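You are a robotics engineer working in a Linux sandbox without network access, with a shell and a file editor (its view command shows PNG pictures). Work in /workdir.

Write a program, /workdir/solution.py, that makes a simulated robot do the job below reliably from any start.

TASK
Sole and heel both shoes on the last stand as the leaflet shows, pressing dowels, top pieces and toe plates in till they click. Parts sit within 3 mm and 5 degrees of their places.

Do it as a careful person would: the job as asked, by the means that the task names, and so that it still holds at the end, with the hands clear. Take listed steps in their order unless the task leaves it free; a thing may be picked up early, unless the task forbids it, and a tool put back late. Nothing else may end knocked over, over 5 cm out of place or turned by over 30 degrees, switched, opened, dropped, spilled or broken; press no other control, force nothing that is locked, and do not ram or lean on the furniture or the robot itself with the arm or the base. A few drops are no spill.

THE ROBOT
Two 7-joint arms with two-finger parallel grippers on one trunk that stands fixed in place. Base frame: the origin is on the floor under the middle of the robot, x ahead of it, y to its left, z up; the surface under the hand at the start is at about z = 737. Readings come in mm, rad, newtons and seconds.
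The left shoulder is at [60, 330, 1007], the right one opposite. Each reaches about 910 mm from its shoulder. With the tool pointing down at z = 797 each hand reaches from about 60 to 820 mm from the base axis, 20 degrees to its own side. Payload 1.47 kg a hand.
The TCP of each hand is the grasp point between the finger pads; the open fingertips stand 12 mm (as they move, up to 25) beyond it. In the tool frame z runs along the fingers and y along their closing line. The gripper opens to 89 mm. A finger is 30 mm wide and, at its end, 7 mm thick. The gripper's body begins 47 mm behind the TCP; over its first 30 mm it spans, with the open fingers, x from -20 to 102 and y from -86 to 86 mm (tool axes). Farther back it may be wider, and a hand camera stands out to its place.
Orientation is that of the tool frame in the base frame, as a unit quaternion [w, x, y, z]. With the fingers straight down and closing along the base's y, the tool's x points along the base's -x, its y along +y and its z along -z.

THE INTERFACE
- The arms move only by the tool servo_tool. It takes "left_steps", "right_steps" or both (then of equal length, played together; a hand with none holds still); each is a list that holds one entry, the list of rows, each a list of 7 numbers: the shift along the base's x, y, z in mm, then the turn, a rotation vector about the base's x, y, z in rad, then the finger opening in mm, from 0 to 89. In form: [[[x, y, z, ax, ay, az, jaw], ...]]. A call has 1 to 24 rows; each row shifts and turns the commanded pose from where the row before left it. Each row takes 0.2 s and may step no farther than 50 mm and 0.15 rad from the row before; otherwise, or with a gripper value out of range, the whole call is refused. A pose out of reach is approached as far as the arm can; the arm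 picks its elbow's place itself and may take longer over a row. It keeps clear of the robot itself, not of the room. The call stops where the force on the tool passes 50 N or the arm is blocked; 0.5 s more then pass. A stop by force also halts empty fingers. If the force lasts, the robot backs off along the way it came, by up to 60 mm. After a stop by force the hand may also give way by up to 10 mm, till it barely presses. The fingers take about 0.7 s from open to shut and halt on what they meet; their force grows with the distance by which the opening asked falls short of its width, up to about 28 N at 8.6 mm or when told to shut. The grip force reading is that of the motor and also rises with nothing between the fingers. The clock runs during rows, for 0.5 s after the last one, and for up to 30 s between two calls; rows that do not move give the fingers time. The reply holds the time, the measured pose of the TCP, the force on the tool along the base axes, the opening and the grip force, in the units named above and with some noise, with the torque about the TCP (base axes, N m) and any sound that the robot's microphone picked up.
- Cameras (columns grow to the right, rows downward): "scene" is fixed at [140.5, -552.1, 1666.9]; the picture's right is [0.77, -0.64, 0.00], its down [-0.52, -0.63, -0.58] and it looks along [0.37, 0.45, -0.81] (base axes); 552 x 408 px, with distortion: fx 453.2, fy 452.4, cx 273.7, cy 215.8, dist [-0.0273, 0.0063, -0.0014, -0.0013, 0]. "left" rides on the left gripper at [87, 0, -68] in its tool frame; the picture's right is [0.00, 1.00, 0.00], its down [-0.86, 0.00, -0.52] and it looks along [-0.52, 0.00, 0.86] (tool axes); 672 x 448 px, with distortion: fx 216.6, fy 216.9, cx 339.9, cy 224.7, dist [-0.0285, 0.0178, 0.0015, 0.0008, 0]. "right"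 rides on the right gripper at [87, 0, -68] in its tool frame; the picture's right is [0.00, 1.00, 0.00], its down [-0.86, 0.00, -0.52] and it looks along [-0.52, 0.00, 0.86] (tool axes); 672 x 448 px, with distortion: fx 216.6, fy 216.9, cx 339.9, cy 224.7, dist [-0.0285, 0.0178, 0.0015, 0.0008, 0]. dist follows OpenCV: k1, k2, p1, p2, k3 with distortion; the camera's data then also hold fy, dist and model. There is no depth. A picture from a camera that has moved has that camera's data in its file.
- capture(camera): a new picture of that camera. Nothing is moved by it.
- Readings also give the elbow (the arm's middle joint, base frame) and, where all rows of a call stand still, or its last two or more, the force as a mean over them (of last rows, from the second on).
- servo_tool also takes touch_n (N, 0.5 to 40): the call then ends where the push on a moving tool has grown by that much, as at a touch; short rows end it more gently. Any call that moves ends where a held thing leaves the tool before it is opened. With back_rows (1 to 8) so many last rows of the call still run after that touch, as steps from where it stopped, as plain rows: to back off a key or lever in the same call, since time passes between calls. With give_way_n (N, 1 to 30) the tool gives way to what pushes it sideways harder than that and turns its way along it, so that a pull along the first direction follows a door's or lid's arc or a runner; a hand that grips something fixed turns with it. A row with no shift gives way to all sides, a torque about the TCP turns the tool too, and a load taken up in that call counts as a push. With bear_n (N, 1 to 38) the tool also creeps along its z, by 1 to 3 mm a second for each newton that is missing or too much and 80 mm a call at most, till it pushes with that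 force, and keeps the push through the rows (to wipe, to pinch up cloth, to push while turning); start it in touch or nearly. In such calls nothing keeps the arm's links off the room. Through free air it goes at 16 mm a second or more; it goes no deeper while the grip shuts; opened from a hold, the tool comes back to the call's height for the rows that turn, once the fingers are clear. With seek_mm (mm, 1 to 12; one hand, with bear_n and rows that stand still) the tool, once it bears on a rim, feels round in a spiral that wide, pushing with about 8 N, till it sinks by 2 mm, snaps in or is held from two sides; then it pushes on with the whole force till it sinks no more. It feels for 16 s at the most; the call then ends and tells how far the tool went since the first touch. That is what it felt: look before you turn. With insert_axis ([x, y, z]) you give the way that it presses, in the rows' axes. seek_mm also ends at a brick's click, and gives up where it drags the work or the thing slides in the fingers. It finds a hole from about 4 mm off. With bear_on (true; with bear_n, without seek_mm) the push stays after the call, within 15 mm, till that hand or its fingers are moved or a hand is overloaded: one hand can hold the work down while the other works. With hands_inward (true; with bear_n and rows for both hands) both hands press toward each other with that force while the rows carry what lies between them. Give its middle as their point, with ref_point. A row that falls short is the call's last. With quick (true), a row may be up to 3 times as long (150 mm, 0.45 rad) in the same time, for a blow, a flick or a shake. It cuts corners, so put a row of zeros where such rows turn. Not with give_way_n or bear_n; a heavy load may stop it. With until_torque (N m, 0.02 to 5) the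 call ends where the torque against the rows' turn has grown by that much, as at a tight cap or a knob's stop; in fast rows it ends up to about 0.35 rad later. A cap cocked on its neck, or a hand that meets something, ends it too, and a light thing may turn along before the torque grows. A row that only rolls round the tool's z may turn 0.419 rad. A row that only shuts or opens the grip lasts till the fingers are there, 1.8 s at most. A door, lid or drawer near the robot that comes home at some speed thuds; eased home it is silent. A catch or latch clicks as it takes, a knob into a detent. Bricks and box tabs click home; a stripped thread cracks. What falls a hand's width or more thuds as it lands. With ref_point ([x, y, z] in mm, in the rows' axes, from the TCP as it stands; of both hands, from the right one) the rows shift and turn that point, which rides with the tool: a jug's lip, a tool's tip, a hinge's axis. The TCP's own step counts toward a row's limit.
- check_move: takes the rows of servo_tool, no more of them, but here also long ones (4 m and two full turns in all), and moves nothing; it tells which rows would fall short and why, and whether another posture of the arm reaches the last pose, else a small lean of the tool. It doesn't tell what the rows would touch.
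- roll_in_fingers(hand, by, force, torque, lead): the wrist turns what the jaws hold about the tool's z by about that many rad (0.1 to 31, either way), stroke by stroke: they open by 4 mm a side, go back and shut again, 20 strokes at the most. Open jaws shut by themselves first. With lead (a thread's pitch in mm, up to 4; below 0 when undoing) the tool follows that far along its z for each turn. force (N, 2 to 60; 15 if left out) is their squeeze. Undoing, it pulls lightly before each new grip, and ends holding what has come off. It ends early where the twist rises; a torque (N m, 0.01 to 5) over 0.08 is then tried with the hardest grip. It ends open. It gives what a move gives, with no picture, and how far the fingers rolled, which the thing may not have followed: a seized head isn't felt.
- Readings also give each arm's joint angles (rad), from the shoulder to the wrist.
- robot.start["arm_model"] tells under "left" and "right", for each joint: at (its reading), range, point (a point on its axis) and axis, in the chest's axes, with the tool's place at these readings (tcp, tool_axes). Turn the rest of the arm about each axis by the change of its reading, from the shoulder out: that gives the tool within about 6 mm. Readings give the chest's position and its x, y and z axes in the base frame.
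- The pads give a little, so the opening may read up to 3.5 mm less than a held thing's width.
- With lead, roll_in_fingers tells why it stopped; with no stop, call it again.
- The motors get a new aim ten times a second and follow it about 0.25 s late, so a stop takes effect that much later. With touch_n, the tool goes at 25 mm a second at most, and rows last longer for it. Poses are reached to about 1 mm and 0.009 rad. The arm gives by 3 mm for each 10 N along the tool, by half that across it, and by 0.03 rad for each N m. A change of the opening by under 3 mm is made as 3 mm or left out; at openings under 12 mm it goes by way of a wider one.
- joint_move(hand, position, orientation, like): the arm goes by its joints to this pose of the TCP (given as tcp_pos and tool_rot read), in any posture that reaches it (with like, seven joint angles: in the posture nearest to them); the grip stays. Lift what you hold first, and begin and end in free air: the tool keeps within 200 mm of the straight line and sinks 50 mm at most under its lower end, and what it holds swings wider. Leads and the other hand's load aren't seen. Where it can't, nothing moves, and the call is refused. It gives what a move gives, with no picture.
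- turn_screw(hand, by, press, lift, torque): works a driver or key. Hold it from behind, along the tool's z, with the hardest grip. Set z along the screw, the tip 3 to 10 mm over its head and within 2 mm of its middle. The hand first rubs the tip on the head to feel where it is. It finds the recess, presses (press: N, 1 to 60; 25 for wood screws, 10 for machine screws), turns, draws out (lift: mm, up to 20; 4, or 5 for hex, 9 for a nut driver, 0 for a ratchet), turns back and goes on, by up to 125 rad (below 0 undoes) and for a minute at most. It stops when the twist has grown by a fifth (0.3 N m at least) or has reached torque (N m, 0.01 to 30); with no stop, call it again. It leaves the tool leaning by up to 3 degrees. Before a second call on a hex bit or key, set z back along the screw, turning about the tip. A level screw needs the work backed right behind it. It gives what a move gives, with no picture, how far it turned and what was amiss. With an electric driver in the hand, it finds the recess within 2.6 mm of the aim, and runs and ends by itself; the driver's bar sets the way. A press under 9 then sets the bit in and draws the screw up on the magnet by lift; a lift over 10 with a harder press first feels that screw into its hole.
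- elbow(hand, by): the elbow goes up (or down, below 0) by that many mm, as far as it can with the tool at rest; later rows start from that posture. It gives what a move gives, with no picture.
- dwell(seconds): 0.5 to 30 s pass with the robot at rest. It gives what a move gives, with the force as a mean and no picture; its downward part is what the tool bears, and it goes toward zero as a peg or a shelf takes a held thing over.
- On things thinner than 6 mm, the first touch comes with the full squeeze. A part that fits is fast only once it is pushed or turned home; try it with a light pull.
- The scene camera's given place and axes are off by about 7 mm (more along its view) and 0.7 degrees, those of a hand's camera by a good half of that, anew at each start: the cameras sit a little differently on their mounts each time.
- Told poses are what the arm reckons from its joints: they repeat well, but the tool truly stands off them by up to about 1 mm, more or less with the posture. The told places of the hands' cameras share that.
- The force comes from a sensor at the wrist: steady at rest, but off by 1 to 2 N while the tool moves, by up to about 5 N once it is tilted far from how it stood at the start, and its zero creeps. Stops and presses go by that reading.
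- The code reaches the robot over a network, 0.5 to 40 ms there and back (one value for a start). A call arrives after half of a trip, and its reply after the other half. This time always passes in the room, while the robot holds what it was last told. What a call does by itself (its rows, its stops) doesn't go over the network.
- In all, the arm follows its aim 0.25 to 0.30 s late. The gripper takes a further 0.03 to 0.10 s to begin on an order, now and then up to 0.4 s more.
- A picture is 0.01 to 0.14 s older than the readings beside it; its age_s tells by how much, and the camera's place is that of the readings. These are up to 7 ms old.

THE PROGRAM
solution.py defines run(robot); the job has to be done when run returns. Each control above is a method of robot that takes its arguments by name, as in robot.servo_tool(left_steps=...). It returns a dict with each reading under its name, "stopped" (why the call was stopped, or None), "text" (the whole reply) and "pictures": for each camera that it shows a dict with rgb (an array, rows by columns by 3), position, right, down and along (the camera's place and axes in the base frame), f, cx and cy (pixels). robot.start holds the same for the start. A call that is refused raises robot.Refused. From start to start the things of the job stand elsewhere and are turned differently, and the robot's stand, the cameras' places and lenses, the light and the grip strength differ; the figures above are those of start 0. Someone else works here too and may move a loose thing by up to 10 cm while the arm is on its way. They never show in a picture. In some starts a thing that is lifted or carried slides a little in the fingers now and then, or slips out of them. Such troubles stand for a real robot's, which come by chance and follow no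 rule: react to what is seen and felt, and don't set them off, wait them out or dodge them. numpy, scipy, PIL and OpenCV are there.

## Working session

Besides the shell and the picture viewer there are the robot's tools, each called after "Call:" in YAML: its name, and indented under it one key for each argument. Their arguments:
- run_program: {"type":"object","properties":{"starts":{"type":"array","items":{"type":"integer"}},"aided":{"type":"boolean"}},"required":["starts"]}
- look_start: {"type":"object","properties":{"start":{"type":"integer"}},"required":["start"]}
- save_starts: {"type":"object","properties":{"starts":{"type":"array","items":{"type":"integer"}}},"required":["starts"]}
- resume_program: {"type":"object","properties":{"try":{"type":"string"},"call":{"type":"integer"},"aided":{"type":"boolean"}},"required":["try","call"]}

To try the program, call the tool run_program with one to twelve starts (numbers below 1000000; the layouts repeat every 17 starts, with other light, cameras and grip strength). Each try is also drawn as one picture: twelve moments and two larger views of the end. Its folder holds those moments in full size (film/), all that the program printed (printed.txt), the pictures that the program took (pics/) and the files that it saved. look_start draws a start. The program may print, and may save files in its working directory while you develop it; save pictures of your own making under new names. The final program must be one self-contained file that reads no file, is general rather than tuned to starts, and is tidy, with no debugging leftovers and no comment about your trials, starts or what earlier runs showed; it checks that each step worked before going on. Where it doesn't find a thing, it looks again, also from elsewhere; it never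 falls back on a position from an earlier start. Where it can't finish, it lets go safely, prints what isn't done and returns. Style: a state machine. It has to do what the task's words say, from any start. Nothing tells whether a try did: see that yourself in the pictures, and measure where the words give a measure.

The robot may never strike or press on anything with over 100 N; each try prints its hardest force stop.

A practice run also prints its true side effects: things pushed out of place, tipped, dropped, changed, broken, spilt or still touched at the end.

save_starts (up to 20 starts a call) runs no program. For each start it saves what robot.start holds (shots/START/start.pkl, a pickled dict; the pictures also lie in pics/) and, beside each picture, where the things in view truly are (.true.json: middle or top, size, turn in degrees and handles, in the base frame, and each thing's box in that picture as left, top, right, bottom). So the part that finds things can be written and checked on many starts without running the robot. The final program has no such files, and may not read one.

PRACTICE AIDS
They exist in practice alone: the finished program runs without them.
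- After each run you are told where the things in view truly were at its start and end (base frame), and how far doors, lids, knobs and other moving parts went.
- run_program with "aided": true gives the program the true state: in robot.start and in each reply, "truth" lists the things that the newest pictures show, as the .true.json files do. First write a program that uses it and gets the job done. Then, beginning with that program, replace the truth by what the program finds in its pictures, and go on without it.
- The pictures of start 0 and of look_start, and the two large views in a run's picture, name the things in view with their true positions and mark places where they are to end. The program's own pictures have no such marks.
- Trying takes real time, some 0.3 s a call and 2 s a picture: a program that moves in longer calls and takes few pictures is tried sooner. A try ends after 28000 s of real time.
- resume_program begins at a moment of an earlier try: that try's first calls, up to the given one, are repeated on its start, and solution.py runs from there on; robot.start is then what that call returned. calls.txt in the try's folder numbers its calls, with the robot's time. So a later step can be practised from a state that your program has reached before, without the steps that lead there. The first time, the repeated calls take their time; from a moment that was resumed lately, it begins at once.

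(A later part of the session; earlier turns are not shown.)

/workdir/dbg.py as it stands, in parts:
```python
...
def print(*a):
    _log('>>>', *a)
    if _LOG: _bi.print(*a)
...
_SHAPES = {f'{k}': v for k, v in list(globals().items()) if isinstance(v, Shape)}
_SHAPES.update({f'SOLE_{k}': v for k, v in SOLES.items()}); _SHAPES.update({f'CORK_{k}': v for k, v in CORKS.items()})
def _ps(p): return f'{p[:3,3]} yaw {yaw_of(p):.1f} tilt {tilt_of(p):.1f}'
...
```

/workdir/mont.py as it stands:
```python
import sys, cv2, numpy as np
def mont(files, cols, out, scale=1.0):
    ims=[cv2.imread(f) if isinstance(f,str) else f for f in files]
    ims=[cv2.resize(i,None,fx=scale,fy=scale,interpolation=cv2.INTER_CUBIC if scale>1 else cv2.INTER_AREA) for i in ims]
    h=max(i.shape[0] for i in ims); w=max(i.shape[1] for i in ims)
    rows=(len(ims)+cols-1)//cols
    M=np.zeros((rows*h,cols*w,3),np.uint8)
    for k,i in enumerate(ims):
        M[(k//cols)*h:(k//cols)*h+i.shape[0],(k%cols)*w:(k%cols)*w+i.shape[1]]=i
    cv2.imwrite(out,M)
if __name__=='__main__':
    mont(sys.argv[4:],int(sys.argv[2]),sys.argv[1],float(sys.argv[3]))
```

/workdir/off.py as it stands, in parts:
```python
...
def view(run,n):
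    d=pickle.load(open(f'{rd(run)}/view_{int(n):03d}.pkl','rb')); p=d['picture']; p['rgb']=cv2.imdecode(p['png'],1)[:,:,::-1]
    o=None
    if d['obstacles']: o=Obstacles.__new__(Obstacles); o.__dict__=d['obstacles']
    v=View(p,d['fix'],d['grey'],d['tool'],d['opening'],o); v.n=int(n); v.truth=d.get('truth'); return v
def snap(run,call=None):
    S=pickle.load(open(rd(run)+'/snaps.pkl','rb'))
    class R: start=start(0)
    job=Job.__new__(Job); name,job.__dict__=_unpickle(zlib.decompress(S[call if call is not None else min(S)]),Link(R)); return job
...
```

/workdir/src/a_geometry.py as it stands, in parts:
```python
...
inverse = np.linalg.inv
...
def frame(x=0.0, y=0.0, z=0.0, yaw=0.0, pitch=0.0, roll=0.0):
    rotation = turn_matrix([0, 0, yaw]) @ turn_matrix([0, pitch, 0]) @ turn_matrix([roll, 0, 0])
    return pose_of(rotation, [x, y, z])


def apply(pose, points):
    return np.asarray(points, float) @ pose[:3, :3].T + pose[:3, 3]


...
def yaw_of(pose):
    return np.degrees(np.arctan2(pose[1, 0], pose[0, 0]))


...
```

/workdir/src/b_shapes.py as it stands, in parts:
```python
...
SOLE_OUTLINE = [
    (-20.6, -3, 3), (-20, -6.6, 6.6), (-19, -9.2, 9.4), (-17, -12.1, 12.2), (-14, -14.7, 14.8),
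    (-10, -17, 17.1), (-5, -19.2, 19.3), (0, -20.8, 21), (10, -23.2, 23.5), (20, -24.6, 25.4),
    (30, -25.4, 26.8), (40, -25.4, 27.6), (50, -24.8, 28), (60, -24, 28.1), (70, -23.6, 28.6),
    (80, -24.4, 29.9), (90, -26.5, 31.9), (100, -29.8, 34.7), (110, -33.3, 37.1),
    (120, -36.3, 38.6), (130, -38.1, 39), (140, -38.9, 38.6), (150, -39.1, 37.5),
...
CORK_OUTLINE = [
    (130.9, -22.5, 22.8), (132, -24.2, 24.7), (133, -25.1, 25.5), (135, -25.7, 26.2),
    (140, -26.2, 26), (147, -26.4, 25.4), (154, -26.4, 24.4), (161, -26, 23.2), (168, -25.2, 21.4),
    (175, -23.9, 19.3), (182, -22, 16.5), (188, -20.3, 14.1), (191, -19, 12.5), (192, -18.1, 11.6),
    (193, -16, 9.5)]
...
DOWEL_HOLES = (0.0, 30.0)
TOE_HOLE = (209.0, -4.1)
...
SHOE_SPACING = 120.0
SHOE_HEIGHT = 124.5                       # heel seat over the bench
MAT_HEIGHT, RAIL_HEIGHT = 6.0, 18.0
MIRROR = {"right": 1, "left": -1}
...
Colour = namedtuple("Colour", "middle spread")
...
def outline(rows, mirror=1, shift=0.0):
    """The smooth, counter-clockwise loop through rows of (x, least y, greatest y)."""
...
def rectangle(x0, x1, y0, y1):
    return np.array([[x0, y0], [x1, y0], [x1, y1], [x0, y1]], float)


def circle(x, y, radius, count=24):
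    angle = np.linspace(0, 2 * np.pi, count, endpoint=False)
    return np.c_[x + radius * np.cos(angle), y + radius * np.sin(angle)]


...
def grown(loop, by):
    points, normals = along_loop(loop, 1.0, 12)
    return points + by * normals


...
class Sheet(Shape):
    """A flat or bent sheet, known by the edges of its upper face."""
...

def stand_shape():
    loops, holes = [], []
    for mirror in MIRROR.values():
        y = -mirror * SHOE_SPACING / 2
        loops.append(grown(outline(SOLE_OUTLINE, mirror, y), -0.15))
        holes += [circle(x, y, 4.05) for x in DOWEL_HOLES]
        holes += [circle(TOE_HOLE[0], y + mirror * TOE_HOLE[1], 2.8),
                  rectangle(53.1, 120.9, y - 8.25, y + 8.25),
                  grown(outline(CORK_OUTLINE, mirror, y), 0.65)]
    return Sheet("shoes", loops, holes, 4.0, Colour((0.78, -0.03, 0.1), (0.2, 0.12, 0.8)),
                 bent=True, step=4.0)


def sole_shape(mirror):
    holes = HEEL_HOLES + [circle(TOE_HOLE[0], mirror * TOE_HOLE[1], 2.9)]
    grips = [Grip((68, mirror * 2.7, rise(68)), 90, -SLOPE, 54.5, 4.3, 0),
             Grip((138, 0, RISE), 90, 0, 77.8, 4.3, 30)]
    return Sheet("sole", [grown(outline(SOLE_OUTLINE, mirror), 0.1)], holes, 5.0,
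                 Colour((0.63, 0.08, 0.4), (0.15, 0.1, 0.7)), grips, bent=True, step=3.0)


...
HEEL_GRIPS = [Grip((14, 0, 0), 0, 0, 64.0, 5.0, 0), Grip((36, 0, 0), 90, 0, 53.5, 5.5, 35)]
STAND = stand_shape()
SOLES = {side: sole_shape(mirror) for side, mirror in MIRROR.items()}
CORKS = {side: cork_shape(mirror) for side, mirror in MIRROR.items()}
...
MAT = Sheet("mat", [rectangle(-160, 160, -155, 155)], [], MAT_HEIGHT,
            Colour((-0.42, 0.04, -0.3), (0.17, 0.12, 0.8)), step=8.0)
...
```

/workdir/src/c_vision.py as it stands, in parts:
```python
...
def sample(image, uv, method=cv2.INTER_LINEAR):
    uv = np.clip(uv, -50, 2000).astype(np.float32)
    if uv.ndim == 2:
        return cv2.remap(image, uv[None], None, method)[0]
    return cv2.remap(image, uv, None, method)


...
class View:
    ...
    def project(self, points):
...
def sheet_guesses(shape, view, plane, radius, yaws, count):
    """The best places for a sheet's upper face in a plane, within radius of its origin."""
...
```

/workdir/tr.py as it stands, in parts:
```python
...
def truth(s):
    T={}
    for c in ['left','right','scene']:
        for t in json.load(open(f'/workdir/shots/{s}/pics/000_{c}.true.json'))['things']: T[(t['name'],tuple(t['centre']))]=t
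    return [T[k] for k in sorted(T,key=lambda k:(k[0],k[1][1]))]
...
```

View /workdir/start0/pics/000_scene.png

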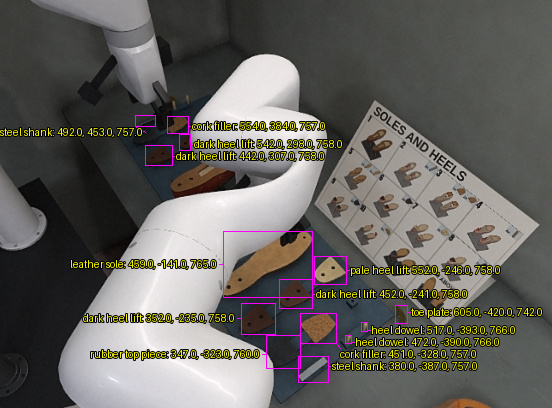

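```bash
cd /workdir && grep -n "^== find" runs/007*/log.txt; awk '/== find \[4\]/,/== find \[5\]/' runs/007*/log.txt | cut -c1-200;  awk '/== find \[8\]/,/== find \[10\]/' runs/007*/log.txt | cut -c1-230
```

```text
1:== find_stand [0] shank right call 0 real 0
91:== find [0] shank right call 32 real 54
129:== find [1] shank left call 51 real 85
168:== find [2] cork filler left call 71 real 115
187:== find [3] cork filler right call 80 real 130
207:== find [4] dowel right call 90 real 148
232:== find [5] dowel right call 102 real 168
243:== find [6] dowel left call 105 real 174
270:== find [7] dowel left call 119 real 192
281:== find [8] sole left call 122 real 198
321:== find [9] sole right call 143 real 245
360:== find [10] dark lift right call 163 real 275
400:== find [11] dark lift left call 184 real 314
438:== find [12] pale lift left call 203 real 342
476:== find [13] pale lift right call 222 real 370
515:== find [14] dark lift right call 242 real 399
557:== find [15] dark lift left call 264 real 497
595:== find [16] top piece left call 283 real 526
641:== find [17] top piece right call 307 real 559
690:== find [18] toe plate right call 333 real 703
702:== find [19] toe plate left call 337 real 709
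== find [4] dowel right call 90 real 148
== plan [4] dowel right call 90 real 148
  plan 1.8s right cost 3 Grip(at=(0, 0, 20), yaw=90, pitch=0, width=8.0, bite=16.0, cost=0) pick [ 470.98 -391.33  793.93] yaw -33.5 tilt 174.2 put [392.93 -19.5  902.83] yaw 56.1 tilt 180.0
== approach [4] dowel right call 90 real 150
   #91 t144 r 22 [-31.15 -34.79  75.5 ] j21  -> [418.9, -365.7, 853.4] F [0.1, -0.2, 0.1] o 20.8 g 0.1 q567 [-9. 42. 32.]  
   view 25 right
  fit dowel v[25] q0.90 s0.64 [ 470.88 -389.85  764.92] yaw 147.7 tilt 4.1 d [-0.6  -1.45 -0.09] [-2.06  2.52  1.32]
   #93 t145 r 3 [ 53.68 -27.97 -29.55] j21  -> [472.4, -393.8, 823.4] F [0.0, -0.3, 0.0] o 20.8 g 0.0 q567 [17. 42. 10.]  
   view 26 right
  fit dowel v[25, 26] q0.94 s0.65 [ 471.32 -390.26  765.81] yaw 145.1 tilt 2.0 d [ 0.44 -0.41  0.89] [-2.25 -0.24 -2.52]
== grasp [4] dowel right call 94 real 157
   #95 t147 r 5 [ -0.31   2.63 -23.53] j21 {'touch_n': 6} -> [471.4, -391.4, 799.7] F [-0.1, 0.0, -0.1] o 20.8 g 0.0 q567 [21. 38. 10.]  
   #96 t147 r 1 [ 0.61  0.33 -3.33] j21 {'touch_n': 6} -> [472.3, -390.6, 797.0] F [0.5, 0.1, -0.2] o 20.8 g 0.1 q567 [22. 37.  9.]  
   #97 t148 r 1 [-0.33 -0.43 -2.13] j21 {'touch_n': 6} -> [472.0, -391.4, 794.4] F [0.3, -0.2, 0.2] o 20.8 g 0.1 q567 [23. 36.  9.]  
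   #98 t150 r 5 [0. 0. 0.] j0  -> [471.9, -391.4, 794.4] F [0.2, -0.1, 0.2] o 8.1 g 28.3 q567 [23. 36.  9.]  
   #99 t151 r 3 [ 0.  0. 22.] j0  -> [471.9, -391.2, 816.4] F [0.2, -0.3, 0.1] o 8.1 g 28.4 q567 [16. 39. 14.]  
== carry [4] dowel right call 99 real 162
   #100 t156 r 20 [-78.59 371.75 107.96] j0  -> [393.9, -19.1, 924.6] F [0.4, 0.2, 0.4] o 8.1 g 28.1 q567 [  0.  55. -13.]  
== align [4] dowel right call 100 real 166
   view 27 right
  fit dowel v[27] q0.25 s0.28 [395.36 -17.51 895.85] yaw -124.2 tilt 1.4 d [ 1.76  1.74 -0.13] [ 1.19 -0.88  0.  ]
>>> Setback: the part is not in the hand
== recover [4] dowel right call 101 real 167
   #102 t158 r 5 [0. 0. 0.] j21  -> [393.8, -19.2, 924.6] F [0.2, 0.0, 0.1] o 20.8 g 0.0 q567 [  0.  55. -13.]  
== next_step [4] dowel right call 102 real 168
== find [5] dowel right call 102 real 168
== find [8] sole left call 122 real 198
== plan [8] sole left call 122 real 198
  plan 0.1s left cost 38 Grip(at=(68, -2.7, np.float64(3.445945945945946)), yaw=90, pitch=np.float64(-11.458752345877201), width=54.5, bite=4.3, cost=0) pick [750.67 152.22 772.63] yaw -6.1 tilt 165.5 put [462.66  93.54 896.67] ya
== approach [8] sole left call 122 real 198
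   #123 t192 l 14 [ 148.13 -292.32  -40.14] j68  -> [681.7, 147.0, 821.5] F [0.4, 0.1, 0.1] o 67.6 g 0.1 q567 [-14.  48.  24.]  
   view 33 left
  fit sole v[33] q0.98 s0.95 [809.43 150.16 746.2 ] yaw 176.0 tilt 13.4 d [-1.14 -0.06  2.01] [ 1.63 -0.01 -0.39]
   #125 t194 l 3 [ 64.63   0.59 -29.36] j68  -> [746.1, 147.7, 791.4] F [0.4, 0.1, -0.2] o 67.6 g 0.1 q567 [-14.  56.  21.]  
   view 34 left
  fit sole v[33, 34] q0.98 s0.94 [809.43 150.1  746.08] yaw 176.0 tilt 13.4 d [-0.01 -0.07 -0.21] [ 0.02 -0.05  0.  ]
== grasp [8] sole left call 126 real 203
   #127 t195 l 3 [  2.5    2.58 -12.24] j68 {'touch_n': 6} -> [748.5, 150.4, 779.7] F [0.4, 0.3, 0.0] o 67.6 g 0.1 q567 [-14.  55.  21.]  
   #128 t196 l 1 [ 0.71  0.61 -3.91] j68 {'touch_n': 6} -> [749.4, 151.2, 775.5] F [0.3, 0.0, 0.0] o 67.6 g 0.1 q567 [-14.  54.  21.]  
   #129 t196 l 1 [ 0.07  0.13 -1.15] j68 {'touch_n': 6} -> [749.3, 151.1, 774.4] F [-0.1, 0.0, 0.0] o 67.6 g 0.1 q567 [-14.  54.  21.]  
   #130 t198 l 5 [0. 0. 0.] j44  -> [749.3, 151.0, 774.4] F [-0.1, 0.0, -0.2] o 52.0 g 21.7 q567 [-14.  54.  20.]  
   #131 t199 l 3 [ 0.  0. 22.] j44  -> [749.3, 150.9, 795.9] F [0.2, 0.0, -1.1] o 52.0 g 22.0 q567 [-14.  56.  20.]  
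== carry [8] sole left call 131 real 211
   #132 t203 l 24 [-203.56  -14.89  413.86] j44  -> [635.4, 180.5, 1199.5] F [0.6, -0.1, -1.3] o 52.0 g 21.5 q567 [-12. 110.   8.]  {'left hand out of reach, approached as far as the arm can': 'row 12 (row 12: the arm is stretched
   #133 t208 l 24 [ -82.92  -42.26 -275.  ] j44  -> [551.8, 138.9, 924.4] F [-0.1, 0.1, -1.1] o 52.0 g 21.7 q567 [ 10.  63. -78.]  
   #134 t209 l 1 [0. 0. 0.] j44  -> [552.3, 139.0, 924.7] F [-0.1, 0.0, -1.1] o 52.0 g 22.2 q567 [ 10.  63. -78.]  
== align [8] sole left call 134 real 225
   view 35 left
  fit sole v[35] q0.93 s0.42 [545.85  78.47 898.1 ] yaw 88.5 tilt 6.3 d [-0.37  0.07 -0.01] [0.12 0.13 0.62]
  fit shoes v[35] q0.97 s0.46 [397.19  40.5  861.31] yaw -4.0 tilt 0.2 d [-0.13 -0.17  0.09] [ 0.17  0.09 -0.01]
== insert [8] sole left call 135 real 226
   #136 t214 l 21 [-89.62 -45.37   2.47] j44  -> [462.6, 93.2, 926.6] F [0.0, 0.1, -0.8] o 52.0 g 21.3 q567 [   0.   72. -155.]  
   #137 t215 l 1 [ 0.08  0.43 -2.43] j44  -> [462.2, 93.3, 924.5] F [-0.2, 0.2, -0.8] o 52.0 g 21.6 q567 [   0.   72. -155.]  
   #138 t215 l 1 [ 0.48  0.33 -2.33] j44  -> [462.7, 94.2, 921.7] F [0.1, 0.4, -1.3] o 52.0 g 21.4 q567 [   0.   71. -155.]  
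   #139 t217 l 6 [-0.02 -0.57 -5.53] j44 {'touch_n': 8} -> [462.6, 93.2, 916.8] F [0.1, 0.5, -0.6] o 52.0 g 21.4 q567 [   0.   71. -155.]  
   #140 t220 l 14 [  0.08   0.43 -27.63] j44 {'touch_n': 8} -> [462.7, 92.5, 891.0] F [-1.9, 0.9, 3.8] o 52.0 g 22.0 q567 [  -1.   67. -154.]  
>>> short -0.1704952724244322
== release [8] sole left call 140 real 241
   #141 t223 l 5 [0. 0. 0.] j68  -> [462.7, 92.5, 891.1] F [-0.3, 0.4, -0.3] o 67.2 g 0.0 q567 [  -1.   67. -154.]  
   #142 t224 l 4 [ 0.   0.  26.3] j68  -> [462.8, 93.0, 915.3] F [0.0, 0.0, -0.6] o 67.2 g 0.0 q567 [  -0.   70. -154.]  
== verify [8] sole left call 142 real 244
   view 36 left
  fit sole v[36] q0.97 s0.95 [401.52  98.49 865.66] yaw -3.4 tilt 0.1 d [ 0.2  -0.74 -0.51] [-0.3  -0.15  0.61]
  fit shoes v[36] q0.90 s0.28 [397.08  40.79 860.93] yaw -4.0 tilt 0.0 d [-0.25  0.14 -0.17] [-0.03  0.04 -0.  ]
>>> verify sole left 0.97 [ 0.33 -1.07 -0.05] [-0.1  -0.1   0.61]
== next_step [8] sole left call 143 real 245
== find [9] sole right call 143 real 245
== plan [9] sole right call 143 real 245
  plan 0.2s left cost 40 Grip(at=(68, 2.7, np.float64(3.445945945945946)), yaw=90, pitch=np.float64(-11.458752345877201), width=54.5, bite=4.3, cost=0) pick [ 419.21 -135.77  781.62] yaw -3.2 tilt 176.8 put [455.54 -21.05 893.23] 
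== approach [9] sole right call 143 real 245
   #144 t230 l 24 [ -78.28 -165.24    0.  ] j68  -> [383.6, -72.5, 915.1] F [0.2, -0.1, 0.1] o 67.2 g 0.0 q567 [-5. 58.  4.]  
   #145 t233 l 12 [-28.46 -60.09 -77.11] j68  -> [354.8, -131.9, 838.0] F [0.2, 0.1, -0.4] o 67.2 g 0.0 q567 [-13.  46.  64.]  
   view 37 left
  fit sole v[37] q0.97 s0.59 [ 357.12 -134.96  759.6 ] yaw -3.3 tilt 0.4 d [ 0.64 -0.24 -0.  ] [-0.01  0.1  -0.12]
   #147 t234 l 3 [ 64.1   -3.99 -38.05] j68  -> [418.9, -135.9, 799.4] F [0.4, 0.3, -0.2] o 67.2 g 0.0 q567 [-14.  45.  59.]  
   view 38 left
  fit sole v[37, 38] q0.99 s0.66 [ 357.21 -134.93  760.12] yaw -3.4 tilt 0.4 d [ 0.06 -0.07  1.05] [-0.53 -0.27 -0.08]
== grasp [9] sole right call 148 real 253
   #149 t235 l 3 [  0.67   0.18 -11.91] j68 {'touch_n': 6} -> [419.0, -136.0, 787.5] F [0.5, 0.0, -0.3] o 67.2 g 0.0 q567 [-15.  43.  59.]  
   #150 t236 l 1 [ 0.78  0.24 -3.5 ] j68 {'touch_n': 6} -> [420.6, -135.6, 784.5] F [0.4, 0.1, -0.1] o 67.2 g 0.0 q567 [-15.  43.  59.]  
   #151 t236 l 1 [-0.73 -0.18 -2.  ] j68 {'touch_n': 6} -> [419.6, -135.7, 782.7] F [0.0, -0.2, 0.0] o 67.2 g 0.0 q567 [-15.  43.  59.]  
   #152 t238 l 5 [0. 0. 0.] j44  -> [419.4, -135.3, 782.8] F [0.3, 0.3, 0.5] o 54.0 g 24.8 q567 [-15.  43.  59.]  
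   #153 t240 l 3 [ 0.  0. 22.] j44  -> [418.8, -135.7, 804.1] F [0.0, 0.0, -1.3] o 54.0 g 24.6 q567 [-14.  45.  59.]  
== carry [9] sole right call 153 real 260
   #154 t242 l 12 [ 36.7  114.92 128.63] j44  -> [456.1, -20.9, 932.9] F [0.4, 0.0, -1.3] o 54.0 g 24.4 q567 [-6. 57. 43.]  
== align [9] sole right call 154 real 263
   view 39 left
  fit sole v[39] q0.97 s0.59 [394.05 -18.79 910.22] yaw -4.0 tilt 1.2 d [0.17 0.18 0.03] [ 1.09  0.07 -0.2 ]
  fit shoes v[39] q0.65 s0.04 [397.27  42.52 861.23] yaw -3.7 tilt 0.1 d [-0.02  2.41  0.32] [-0.13 -0.07  0.29]
== insert [9] sole right call 155 real 264
   #156 t244 l 2 [-0.58  2.37 -7.96] j44  -> [455.7, -18.0, 925.0] F [0.3, 0.1, -1.4] o 54.0 g 24.7 q567 [-5. 54. 41.]  
   #157 t244 l 1 [-0.18 -0.53 -3.06] j44  -> [455.9, -19.6, 921.7] F [0.0, 0.1, -1.0] o 54.0 g 24.4 q567 [-5. 54. 42.]  
   #158 t245 l 1 [-0.38  1.07 -1.76] j44  -> [455.3, -17.6, 920.1] F [0.2, 0.2, -0.9] o 54.0 g 24.7 q567 [-5. 54. 42.]  
   #159 t247 l 7 [ 0.22 -0.93 -6.16] j44 {'touch_n': 8} -> [454.6, -18.2, 913.9] F [0.4, 0.1, -1.0] o 54.0 g 24.5 q567 [-5. 53. 42.]  
   #160 t250 l 14 [  0.92  -0.33 -26.96] j44 {'touch_n': 8} -> [456.5, -18.6, 893.6] F [0.3, -0.3, -0.5] o 54.0 g 25.0 q567 [-6. 49. 42.] stopped in row 14 (left hand): the force on the tool changed by as muc {'stopped in row 14 (
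>>> short 4.658323255868936
== release [9] sole right call 160 real 272
   #161 t252 l 5 [0. 0. 0.] j68  -> [456.5, -18.7, 893.7] F [0.0, 0.0, -0.4] o 66.8 g 0.1 q567 [-6. 50. 42.]  
   #162 t254 l 4 [ 0.   0.  26.3] j68  -> [456.1, -18.6, 920.6] F [0.4, 0.1, -0.6] o 66.8 g 0.1 q567 [-6. 54. 42.]  
== verify [9] sole right call 162 real 274
   view 40 left
  fit sole v[40] q0.97 s0.76 [394.65 -16.96 873.71] yaw -4.2 tilt 3.3 d [ 1.31 -0.38  3.55] [-2.29  2.3  -0.5 ]
  fit shoes v[40] q0.63 s0.03 [397.33  42.38 861.48] yaw -3.7 tilt 0.1 d [0.03 2.26 0.61] [-0.04 -0.09  0.29]
>>> verify sole right 0.97 [ 1.26 -0.22  3.37] [-2.39  2.32 -0.5 ]
== next_step [9] sole right call 163 real 275
== find [10] dark lift right call 163 real 275
```

```bash
cd /workdir && python3 off.py 2 1 007:11- 12- 5- 6-; cat tr.py; python3 -c "
from tr import *
import json
t=truth(0)
print(t if not isinstance(t,(list,dict)) else json.dumps(t)[:3000])"
```

```text
import json,pickle
def truth(s):
    T={}
    for c in ['left','right','scene']:
        for t in json.load(open(f'/workdir/shots/{s}/pics/000_{c}.true.json'))['things']: T[(t['name'],tuple(t['centre']))]=t
    return [T[k] for k in sorted(T,key=lambda k:(k[0],k[1][1]))]
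def start(s): return pickle.load(open(f'/workdir/shots/{s}/start.pkl','rb'))
[{"name": "cork filler", "centre": [451.0, -328.0, 757.0], "size": [62.0, 52.0, 4.0], "yaw": -3.0, "tilt": 0, "foot_top_z": [755.0, 759.0], "box": [300, 313, 336, 343]}, {"name": "cork filler", "centre": [554.0, 384.0, 757.0], "size": [62.0, 52.0, 4.0], "yaw": -5.0, "tilt": 0, "foot_top_z": [755.0, 759.0], "box": [167, 116, 188, 133]}, {"name": "dark heel lift", "centre": [452.0, -241.0, 758.0], "size": [64.0, 54.0, 6.0], "yaw": -3.0, "tilt": 0, "foot_top_z": [755.0, 761.0], "box": [279, 279, 312, 308]}, {"name": "dark heel lift", "centre": [352.0, -235.0, 758.0], "size": [64.0, 54.0, 6.0], "yaw": -3.0, "tilt": 0, "foot_top_z": [755.0, 761.0], "box": [241, 303, 275, 334]}, {"name": "dark heel lift", "centre": [542.0, 298.0, 758.0], "size": [64.0, 54.0, 6.0], "yaw": -5.0, "tilt": 0, "foot_top_z": [755.0, 761.0], "box": [179, 134, 190, 150]}, {"name": "dark heel lift", "centre": [442.0, 307.0, 758.0], "size": [64.0, 54.0, 6.0], "yaw": -5.0, "tilt": 0, "foot_top_z": [755.0, 761.0], "box": [145, 145, 172, 165]}, {"name": "heel dowel", "centre": [517.0, -393.0, 766.0], "size": [8.0, 8.0, 40.0], "yaw": -3.0, "tilt": 0, "foot_top_z": [746.0, 786.0], "box": [361, 322, 367, 331]}, {"name": "heel dowel", "centre": [472.0, -390.0, 766.0], "size": [8.0, 8.0, 40.0], "yaw": -3.0, "tilt": 0, "foot_top_z": [746.0, 786.0], "box": [345, 335, 351, 343]}, {"name": "leather sole", "centre": [459.0, -141.0, 765.0], "size": [245.0, 78.0, 20.0], "yaw": -3.0, "tilt": 0, "foot_top_z": [755.0, 775.0], "box": [223, 231, 312, 297]}, {"name": "leather sole", "centre": [708.0, 156.0, 757.0], "size": [245.0, 78.0, 20.0], "yaw": 176.0, "tilt": 12, "foot_top_z": [733.0, 782.0]}, {"name": "pale heel lift", "centre": [552.0, -246.0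, 758.0], "size": [64.0, 54.0, 6.0], "yaw": -3.0, "tilt": 0, "foot_top_z": [755.0, 761.0], "box": [314, 256, 346, 284]}, {"name": "pale heel lift", "centre": [641.0, 288.0, 758.0], "size": [64.0, 54.0, 6.0], "yaw": -5.0, "tilt": 0, "foot_top_z": [755.0, 761.0]}, {"name": "rubber top piece", "centre": [347.0, -323.0, 760.0], "size": [64.0, 54.0, 9.0], "yaw": -3.0, "tilt": 0, "foot_top_z": [755.0, 764.0], "box": [266, 335, 300, 368]}, {"name": "steel shank", "centre": [380.0, -387.0, 757.0], "size": [67.0, 15.0, 4.0], "yaw": -3.0, "tilt": 0, "foot_top_z": [755.0, 759.0], "box": [298, 356, 328, 382]}, {"name": "steel shank", "centre": [492.0, 453.0, 757.0], "size": [67.0, 15.0, 4.0], "yaw": -5.0, "tilt": 0, "foot_top_z": [755.0, 759.0], "box": [135, 115, 155, 126]}, {"name": "toe plate", "centre": [605.0, -420.0, 742.0], "size": [21.0, 40.0, 16.0], "yaw": -34.0, "tilt": 49, "foot_top_z": [728.0, 757.0], "box": [395, 305, 407, 323]}]
```

View /workdir/v/a.png

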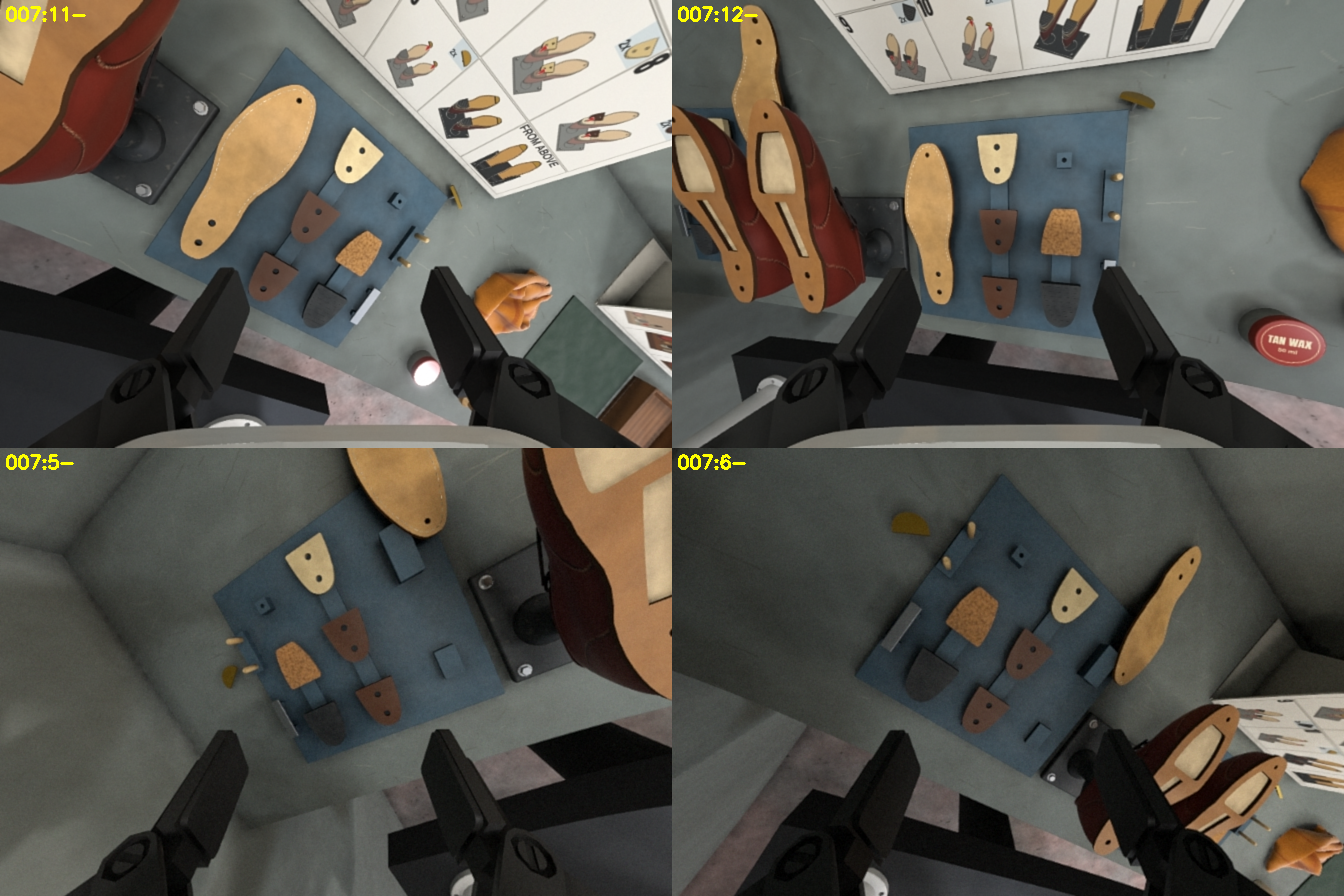

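```bash
cd /workdir && awk '/== insert \[16\]/,/== find \[17\]/' runs/007*/log.txt | cut -c1-330 | sed 's/q567 \[[^]]*\]//'; awk '/== insert \[19\]/,/== finish/' runs/007*/log.txt | cut -c1-300| sed 's/q567 \[[^]]*\]//'; cat runs/008*/printed.txt | tail -14
```

```text
== insert [16] top piece left call 294 real 540
   #295 t451 l 2 [ 0.4  -0.61 -8.05] j54  -> [416.7, 98.1, 921.8] F [-0.5, 0.0, -0.5] o 63.6 g 24.9   
   #296 t452 l 1 [-0.4  -0.41 -2.85] j54  -> [416.4, 97.8, 918.0] F [-0.2, 0.5, -0.9] o 64.0 g 26.2   
   #297 t453 l 1 [-0.1  -0.11 -1.05] j54  -> [416.4, 97.6, 918.2] F [-0.6, 0.5, -0.5] o 64.0 g 25.8   
   #298 t455 l 8 [-0.1   0.09 -7.25] j54 {'touch_n': 8} -> [416.0, 98.4, 910.6] F [-2.1, 3.9, 1.8] o 64.0 g 26.0   
   #299 t456 l 2 [ 0.3  -0.71 -3.65] j54 {'touch_n': 8} -> [416.0, 98.6, 910.5] F [-2.3, 1.9, 1.4] o 64.0 g 26.0  stopped in row 2 (left hand): the force on the tool changed by as much {'stopped in row 2 (left hand)': "the force on the tool changed by as much as was asked; the commanded pose now lies on the 
>>> short 1.5512267310519974
== release [16] top piece left call 299 real 548
   #300 t458 l 5 [0. 0. 0.] j77  -> [416.1, 97.4, 910.7] F [-0.7, 0.5, -0.6] o 76.8 g 0.0   
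   #301 t459 l 4 [ 0.  0. 27.] j77  -> [416.0, 97.0, 937.5] F [-0.5, -0.3, -0.4] o 76.8 g 0.1   
== press [16] top piece left call 301 real 550
   #302 t460 l 5 [ 0.24  1.02 -6.97] j0  -> [416.4, 98.5, 930.4] F [0.0, 0.2, -0.3] o 0.0 g 21.3   
   #303 t463 l 9 [ -0.16  -0.48 -17.87] j0 {'touch_n': 3} -> [416.9, 98.0, 918.9] F [-0.8, 0.2, 0.5] o 0.0 g 21.0  stopped in row 8 (left hand): the force on the tool changed by as much {'stopped in row 8 (left hand)': "the force on the tool changed by as much as was asked; the commanded pose now lies on the
>>> before 1.3687052703035079
   #304 t466 l 15 [ -0.66   0.02 -19.37] j0 {'touch_n': 40} -> [416.8, 98.2, 917.7] F [-1.4, 1.5, 2.9] o 0.0 g 21.7  stopped in row 15 (left hand): the force on the tool changed by as muc {'heard': 'snap', 'stopped in row 15 (left hand)': "the force on the tool changed by as much as was asked; the commanded 
>>> after 0.16870527030357607
   #305 t467 l 2 [-0.56 -0.18 44.83] j0  -> [415.8, 97.8, 962.2] F [-0.3, 0.5, -0.1] o 0.0 g 21.4   
   #306 t469 l 5 [0. 0. 0.] j70  -> [415.8, 97.9, 962.1] F [-0.3, 0.6, -0.3] o 69.9 g 0.1   
== verify [16] top piece left call 306 real 558
   view 68 left
  fit top piece v[68] q0.84 s1.00 [401.58  95.98 894.15] yaw 1.9 tilt 8.5 d [-0.73 -1.01  0.38] [7.82 3.49 5.15]
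  fit sole v[68] q0.90 s0.71 [401.9   98.75 865.76] yaw -3.4 tilt 0.1 d [ 0.46 -0.79 -0.19] [-0.06 -0.05  0.54]
>>> verify top piece left 0.84 [-0.6  -0.89  0.57] [7.82 3.49 5.14]
== next_step [16] top piece left call 307 real 559
== find [17] top piece right call 307 real 559
== insert [19] toe plate left call 350 real 726
   #351 t552 l 2 [ 1.13  1.23 -7.55] j11  -> [612.2, 90.2, 923.3] F [0.1, 0.8, 0.0] o 20.8 g 24.0   {'stops so far': '1, the hardest at 74 N'}
   #352 t553 l 1 [-0.37 -0.27 -2.35] j11  -> [611.2, 89.6, 921.3] F [-0.2, 0.6, -0.7] o 20.8 g 24.4   {'stops so far': '1, the hardest at 74 N'}
   #353 t554 l 1 [ 0.63  0.33 -2.35] j11  -> [612.4, 90.4, 918.2] F [-0.5, 0.7, -0.6] o 20.8 g 24.2   {'stops so far': '1, the hardest at 74 N'}
   #354 t556 l 6 [-0.57 -0.47 -5.25] j11 {'touch_n': 8} -> [611.5, 89.2, 913.5] F [-0.5, 0.3, -0.7] o 20.8 g 24.3   {'stops so far': '1, the hardest at 74 N'}
   #355 t558 l 6 [  0.33   0.73 -11.55] j11 {'touch_n': 8} -> [611.6, 89.3, 906.9] F [-0.8, 0.4, 0.0] o 20.8 g 24.8  stopped in row 6 (left hand): the force on the tool changed by as much {'stops so far': '1, the hardest at 74 N', 'stopped in row 6 (left hand)': "the force on th
>>> short 2.95403544080159
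== release [19] toe plate left call 355 real 738
   #356 t560 l 5 [0. 0. 0.] j34  -> [611.6, 89.6, 906.9] F [-0.8, 0.4, -0.4] o 33.5 g 0.0   {'stops so far': '1, the hardest at 74 N'}
   #357 t561 l 4 [ 0.  0. 28.] j34  -> [611.4, 90.0, 934.4] F [-0.4, 0.3, -0.7] o 33.5 g 0.1   {'stops so far': '1, the hardest at 74 N'}
== press [19] toe plate left call 357 real 742
   #358 t562 l 5 [-0.08  0.7  -4.39] j0  -> [611.7, 90.0, 930.4] F [-0.5, 0.3, -0.3] o 0.0 g 23.1   {'stops so far': '1, the hardest at 74 N'}
   #359 t565 l 13 [ -0.38   0.7  -25.39] j0 {'touch_n': 3} -> [611.6, 91.3, 911.2] F [-0.5, 0.8, 0.1] o 0.0 g 21.5  stopped in row 12 (left hand): the force on the tool changed by as muc {'stops so far': '1, the hardest at 74 N', 'stopped in row 12 (left hand)': "the force on th
>>> before 1.1949242906447353
   #360 t569 l 15 [ -0.28  -0.6  -19.19] j0 {'touch_n': 40} -> [611.8, 90.8, 910.7] F [-11.5, 6.5, 27.4] o 0.0 g 21.9   {'stops so far': '1, the hardest at 74 N'}
>>> after 0.6949242906447353
   #361 t570 l 2 [-0.48 -0.1  44.31] j0  -> [610.9, 91.8, 935.9] F [-0.3, 0.7, -0.2] o 0.0 g 22.4   {'stops so far': '1, the hardest at 74 N'}
   #362 t572 l 5 [0. 0. 0.] j70  -> [610.8, 91.7, 936.0] F [-0.4, 0.8, -0.4] o 69.9 g 0.0   {'stops so far': '1, the hardest at 74 N'}
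== verify [19] toe plate left call 362 real 752
   view 77 left
  fit toe plate v[77] q0.94 s1.00 [610.08  90.14 886.11] yaw -2.1 tilt 2.0 d [-0.22 -0.15  0.67] [1.96 0.07 1.39]
  fit sole v[77] q0.89 s0.59 [401.31 100.77 866.02] yaw -4.1 tilt 0.1 d [-0.2  -0.   -0.03] [-0.05  0.   -0.15]
>>> verify toe plate left 0.94 [0.01 0.44 1.1 ] [2.   0.01 2.07]
== next_step [19] toe plate left call 363 real 752
== finish [20] [] call 363 real 752
cork w 0.0 vis 758.91 felt-vis -0.68 F [ 0.2 -0.4  0.6]
cork w 20.0 vis 758.91 felt-vis -0.6 F [ 0.1 -0.4  0.2]
cork w 40.0 vis 758.91 felt-vis -0.58 F [ 0.2 -0.1  0.7]
dark lift w 0.0 vis 760.57 felt-vis -0.43 F [0.3 0.  0.3]
pale lift w 0.0 vis 760.53 felt-vis -0.49 F [ 0.  -0.5  0.2]
top piece w 0.0 vis 763.44 felt-vis -0.3 F [0.1 0.  0.5]
mat w 0.0 vis 741.37 felt-vis 3.77 F [ 0.3 -0.4  0.2]
mat w 40.0 vis 741.37 felt-vis 3.96 F [ 0.  -0.2  0.2]
table w 0.0 vis 737.3 felt-vis -0.67 F [ 0.1 -0.2  0.2]
table w 30.0 vis 737.3 felt-vis -0.67 F [ 0.3 -0.2  0.4]
table w 62.0 vis 737.3 felt-vis -0.88 F [ 0.1 -0.4  0.1]
calls 141 pics 6 real 193
```

```bash
cd /workdir && cp -r src src_v1 && python3 - <<'E'
import re
p='src/b_shapes.py'; s=open(p).read()
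old=s[s.index('def stand_shape():'):s.index('def sole_shape(mirror):')]
new='''def shoes_shape(places):
    """The bare undersides of the shoes at these places: pairs of mirror and y."""
    loops, holes = [], []
    for mirror, y in places:
        loops.append(grown(outline(SOLE_OUTLINE, mirror, y), -0.15))
        holes += [circle(x, y, 4.05) for x in DOWEL_HOLES]
        holes += [circle(TOE_HOLE[0], y + mirror * TOE_HOLE[1], 2.8),
                  rectangle(53.1, 120.9, y - 8.25, y + 8.25),
                  grown(outline(CORK_OUTLINE, mirror, y), 0.65)]
    return Sheet("shoes", loops, holes, 4.0, Colour((0.78, -0.03, 0.1), (0.2, 0.12, 0.8)),
                 bent=True, step=2.0 * len(places))


'''
s=s.replace(old,new)
s=s.replace('STAND = stand_shape()\n','''STAND = shoes_shape([(mirror, -mirror * SHOE_SPACING / 2) for mirror in MIRROR.values()])
SHOES = {side: shoes_shape([(mirror, 0.0)]) for side, mirror in MIRROR.items()}
''')
s=s.replace('MAT_HEIGHT, RAIL_HEIGHT = 6.0, 18.0','MAT_HEIGHT, RAIL_HEIGHT = 8.0, 18.0')
open(p,'w').write(s)
s=open('dbg.py').read()
s=s.replace("_SHAPES.update({f'SOLE_{k}'","_SHAPES.update({f'SHOE_{k}': v for k, v in SHOES.items()}); _SHAPES.update({f'SOLE_{k}'")
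open('dbg.py','w').write(s)
E
cat > t8.py <<'E'
from off import *
# mat size + rectified picture
ims=[]
for run,ns,side in (('007',(11,12),'right'),('007',(5,6),'left'),('009_start3',(11,12),'right'),('009_start5',(5,6),'left')):
    job=snap(run); b=job.bench; V=[view(run,n) for n in ns]; lvl=job.arms[side].stand[2,3]-SHOE_HEIGHT
    point=apply(b.stand,(120,-MIRROR[side]*290,0)); plane=frame(*point[:2],lvl+MAT_HEIGHT,yaw_of(b.stand))
    m=max([rawfit(MAT,V,g,[20,20,.2,.05,.05,8],16) for v in V for g in sheet_guesses(MAT,v,plane,160,np.arange(-40,41,4),3)],key=lambda s:s.quality)
    print(run,side,m.quality,ps(m.pose))
    for p in b.loose:
        q=inverse(m.pose)@p.pose
        if abs(q[1,3])<200: print('    ',p.shape.name,ps(q))
    y,x=np.mgrid[180:-180:-0.55,-185:185:0.55]
    v=V[1]; im=sample(v.rgb,v.project(apply(m.pose,np.dstack([x,y,0*x]))),cv2.INTER_CUBIC); im=np.uint8(255*(np.clip(im,0,255)/255)**.6)[:,:,::-1].copy()
    for t in range(-150,151,50):
        for u in range(-150,151,50): cv2.circle(im,(int((t+185)/.55),int((180-u)/.55)),1,(0,0,255),-1)
    cv2.rectangle(im,(int(25/.55),int(25/.55)),(int(345/.55),int(335/.55)),(0,255,0),1)
    ims.append(im)
mont(ims,2,'v/a.png')
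E
python3 t8.py
```

```text
>>> 007 right 0.5772312803614047 [ 447.31 -248.63  743.27] yaw -3.3 tilt 0.0
>>>      shank [ -60.96 -142.87   12.52] yaw 0.9 tilt 1.6
>>>      cork filler [-155.02  -78.2    15.55] yaw -0.1 tilt 0.5
>>>      dowel [  77.02 -138.94   21.52] yaw 2.6 tilt 3.2
>>>      dowel [  32.11 -138.17   21.74] yaw -0.3 tilt 5.9
>>>      sole [-97.18 108.31  16.13] yaw 0.1 tilt 0.3
>>>      dark lift [-110.45    8.3    16.99] yaw -0.2 tilt 0.5
>>>      dark lift [-10.3    8.19  16.85] yaw -0.0 tilt 0.9
>>>      pale lift [89.68  8.03 16.44] yaw -0.1 tilt 1.0
>>>      top piece [-110.61  -79.99   19.4 ] yaw -0.0 tilt 0.2
>>>      toe plate [ 170.85 -163.65    4.17] yaw -28.6 tilt 48.7
>>> 007 left 0.5420716395500109 [548.33 304.86 744.55] yaw -5.5 tilt 0.0
>>>      shank [-70.19 142.84  11.72] yaw 179.7 tilt 5.5
>>>      cork filler [-164.23   79.5    11.53] yaw 0.0 tilt 1.7
>>>      dowel [ 23.18 141.19  22.91] yaw 6.0 tilt 4.5
>>>      dowel [ 69.07 141.22  22.33] yaw 3.8 tilt 5.8
>>>      sole [ 275.79 -128.6    -0.17] yaw -178.2 tilt 11.8
>>>      dark lift [-120.01   -7.41   15.31] yaw -0.2 tilt 1.0
>>>      dark lift [-19.47  -7.4   15.93] yaw 0.2 tilt 0.7
>>>      pale lift [80.92 -7.31 15.17] yaw 0.1 tilt 0.3
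>>>      top piece [-120.23   80.67   17.71] yaw 0.3 tilt 1.0
>>>      toe plate [ 32.01 198.61   7.88] yaw 41.2 tilt 2.0
>>> 009_start3 right 0.6577241455398324 [ 537.49 -261.71  755.27] yaw 8.0 tilt 0.0
>>>      shank [ -60.68 -142.33   13.13] yaw 0.2 tilt 2.5
>>>      cork filler [-155.16  -78.87   13.89] yaw 0.1 tilt 0.3
>>>      dowel [  31.81 -138.18   22.41] yaw -9.2 tilt 4.0
>>>      dowel [  77.5  -140.66   21.78] yaw -8.7 tilt 4.2
>>>      sole [-97.47 108.07  15.66] yaw 0.0 tilt 0.0
>>>      dark lift [-110.53    7.94   16.78] yaw 0.0 tilt 0.6
>>>      dark lift [-10.56   7.98  17.15] yaw 0.0 tilt 0.1
>>>      pale lift [89.32  7.76 16.43] yaw 0.2 tilt 0.8
>>>      top piece [-110.81  -80.2    18.67] yaw 0.1 tilt 0.4
>>> 009_start5 left 0.4145038701514686 [692.69 280.8  739.22] yaw -9.8 tilt 0.0
>>>      shank [-154.55  142.7    13.41] yaw 180.0 tilt 13.8
>>>      cork filler [-249.55   80.9    12.3 ] yaw -0.6 tilt 1.0
>>>      dowel [-61.62 140.99  23.59] yaw 12.1 tilt 6.3
>>>      dowel [-16.28 140.45  22.77] yaw 9.5 tilt 6.1
>>>      sole [176.89 -95.01  -0.57] yaw -169.4 tilt 5.7
>>>      dark lift [-105.64   -7.22   16.23] yaw -0.5 tilt 0.2
>>>      dark lift [-206.01   -6.54   15.58] yaw -0.4 tilt 1.3
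>>>      pale lift [-5.52 -8.12 16.04] yaw -0.4 tilt 0.6
>>>      top piece [-206.02   81.57   15.44] yaw -0.8 tilt 9.3
```

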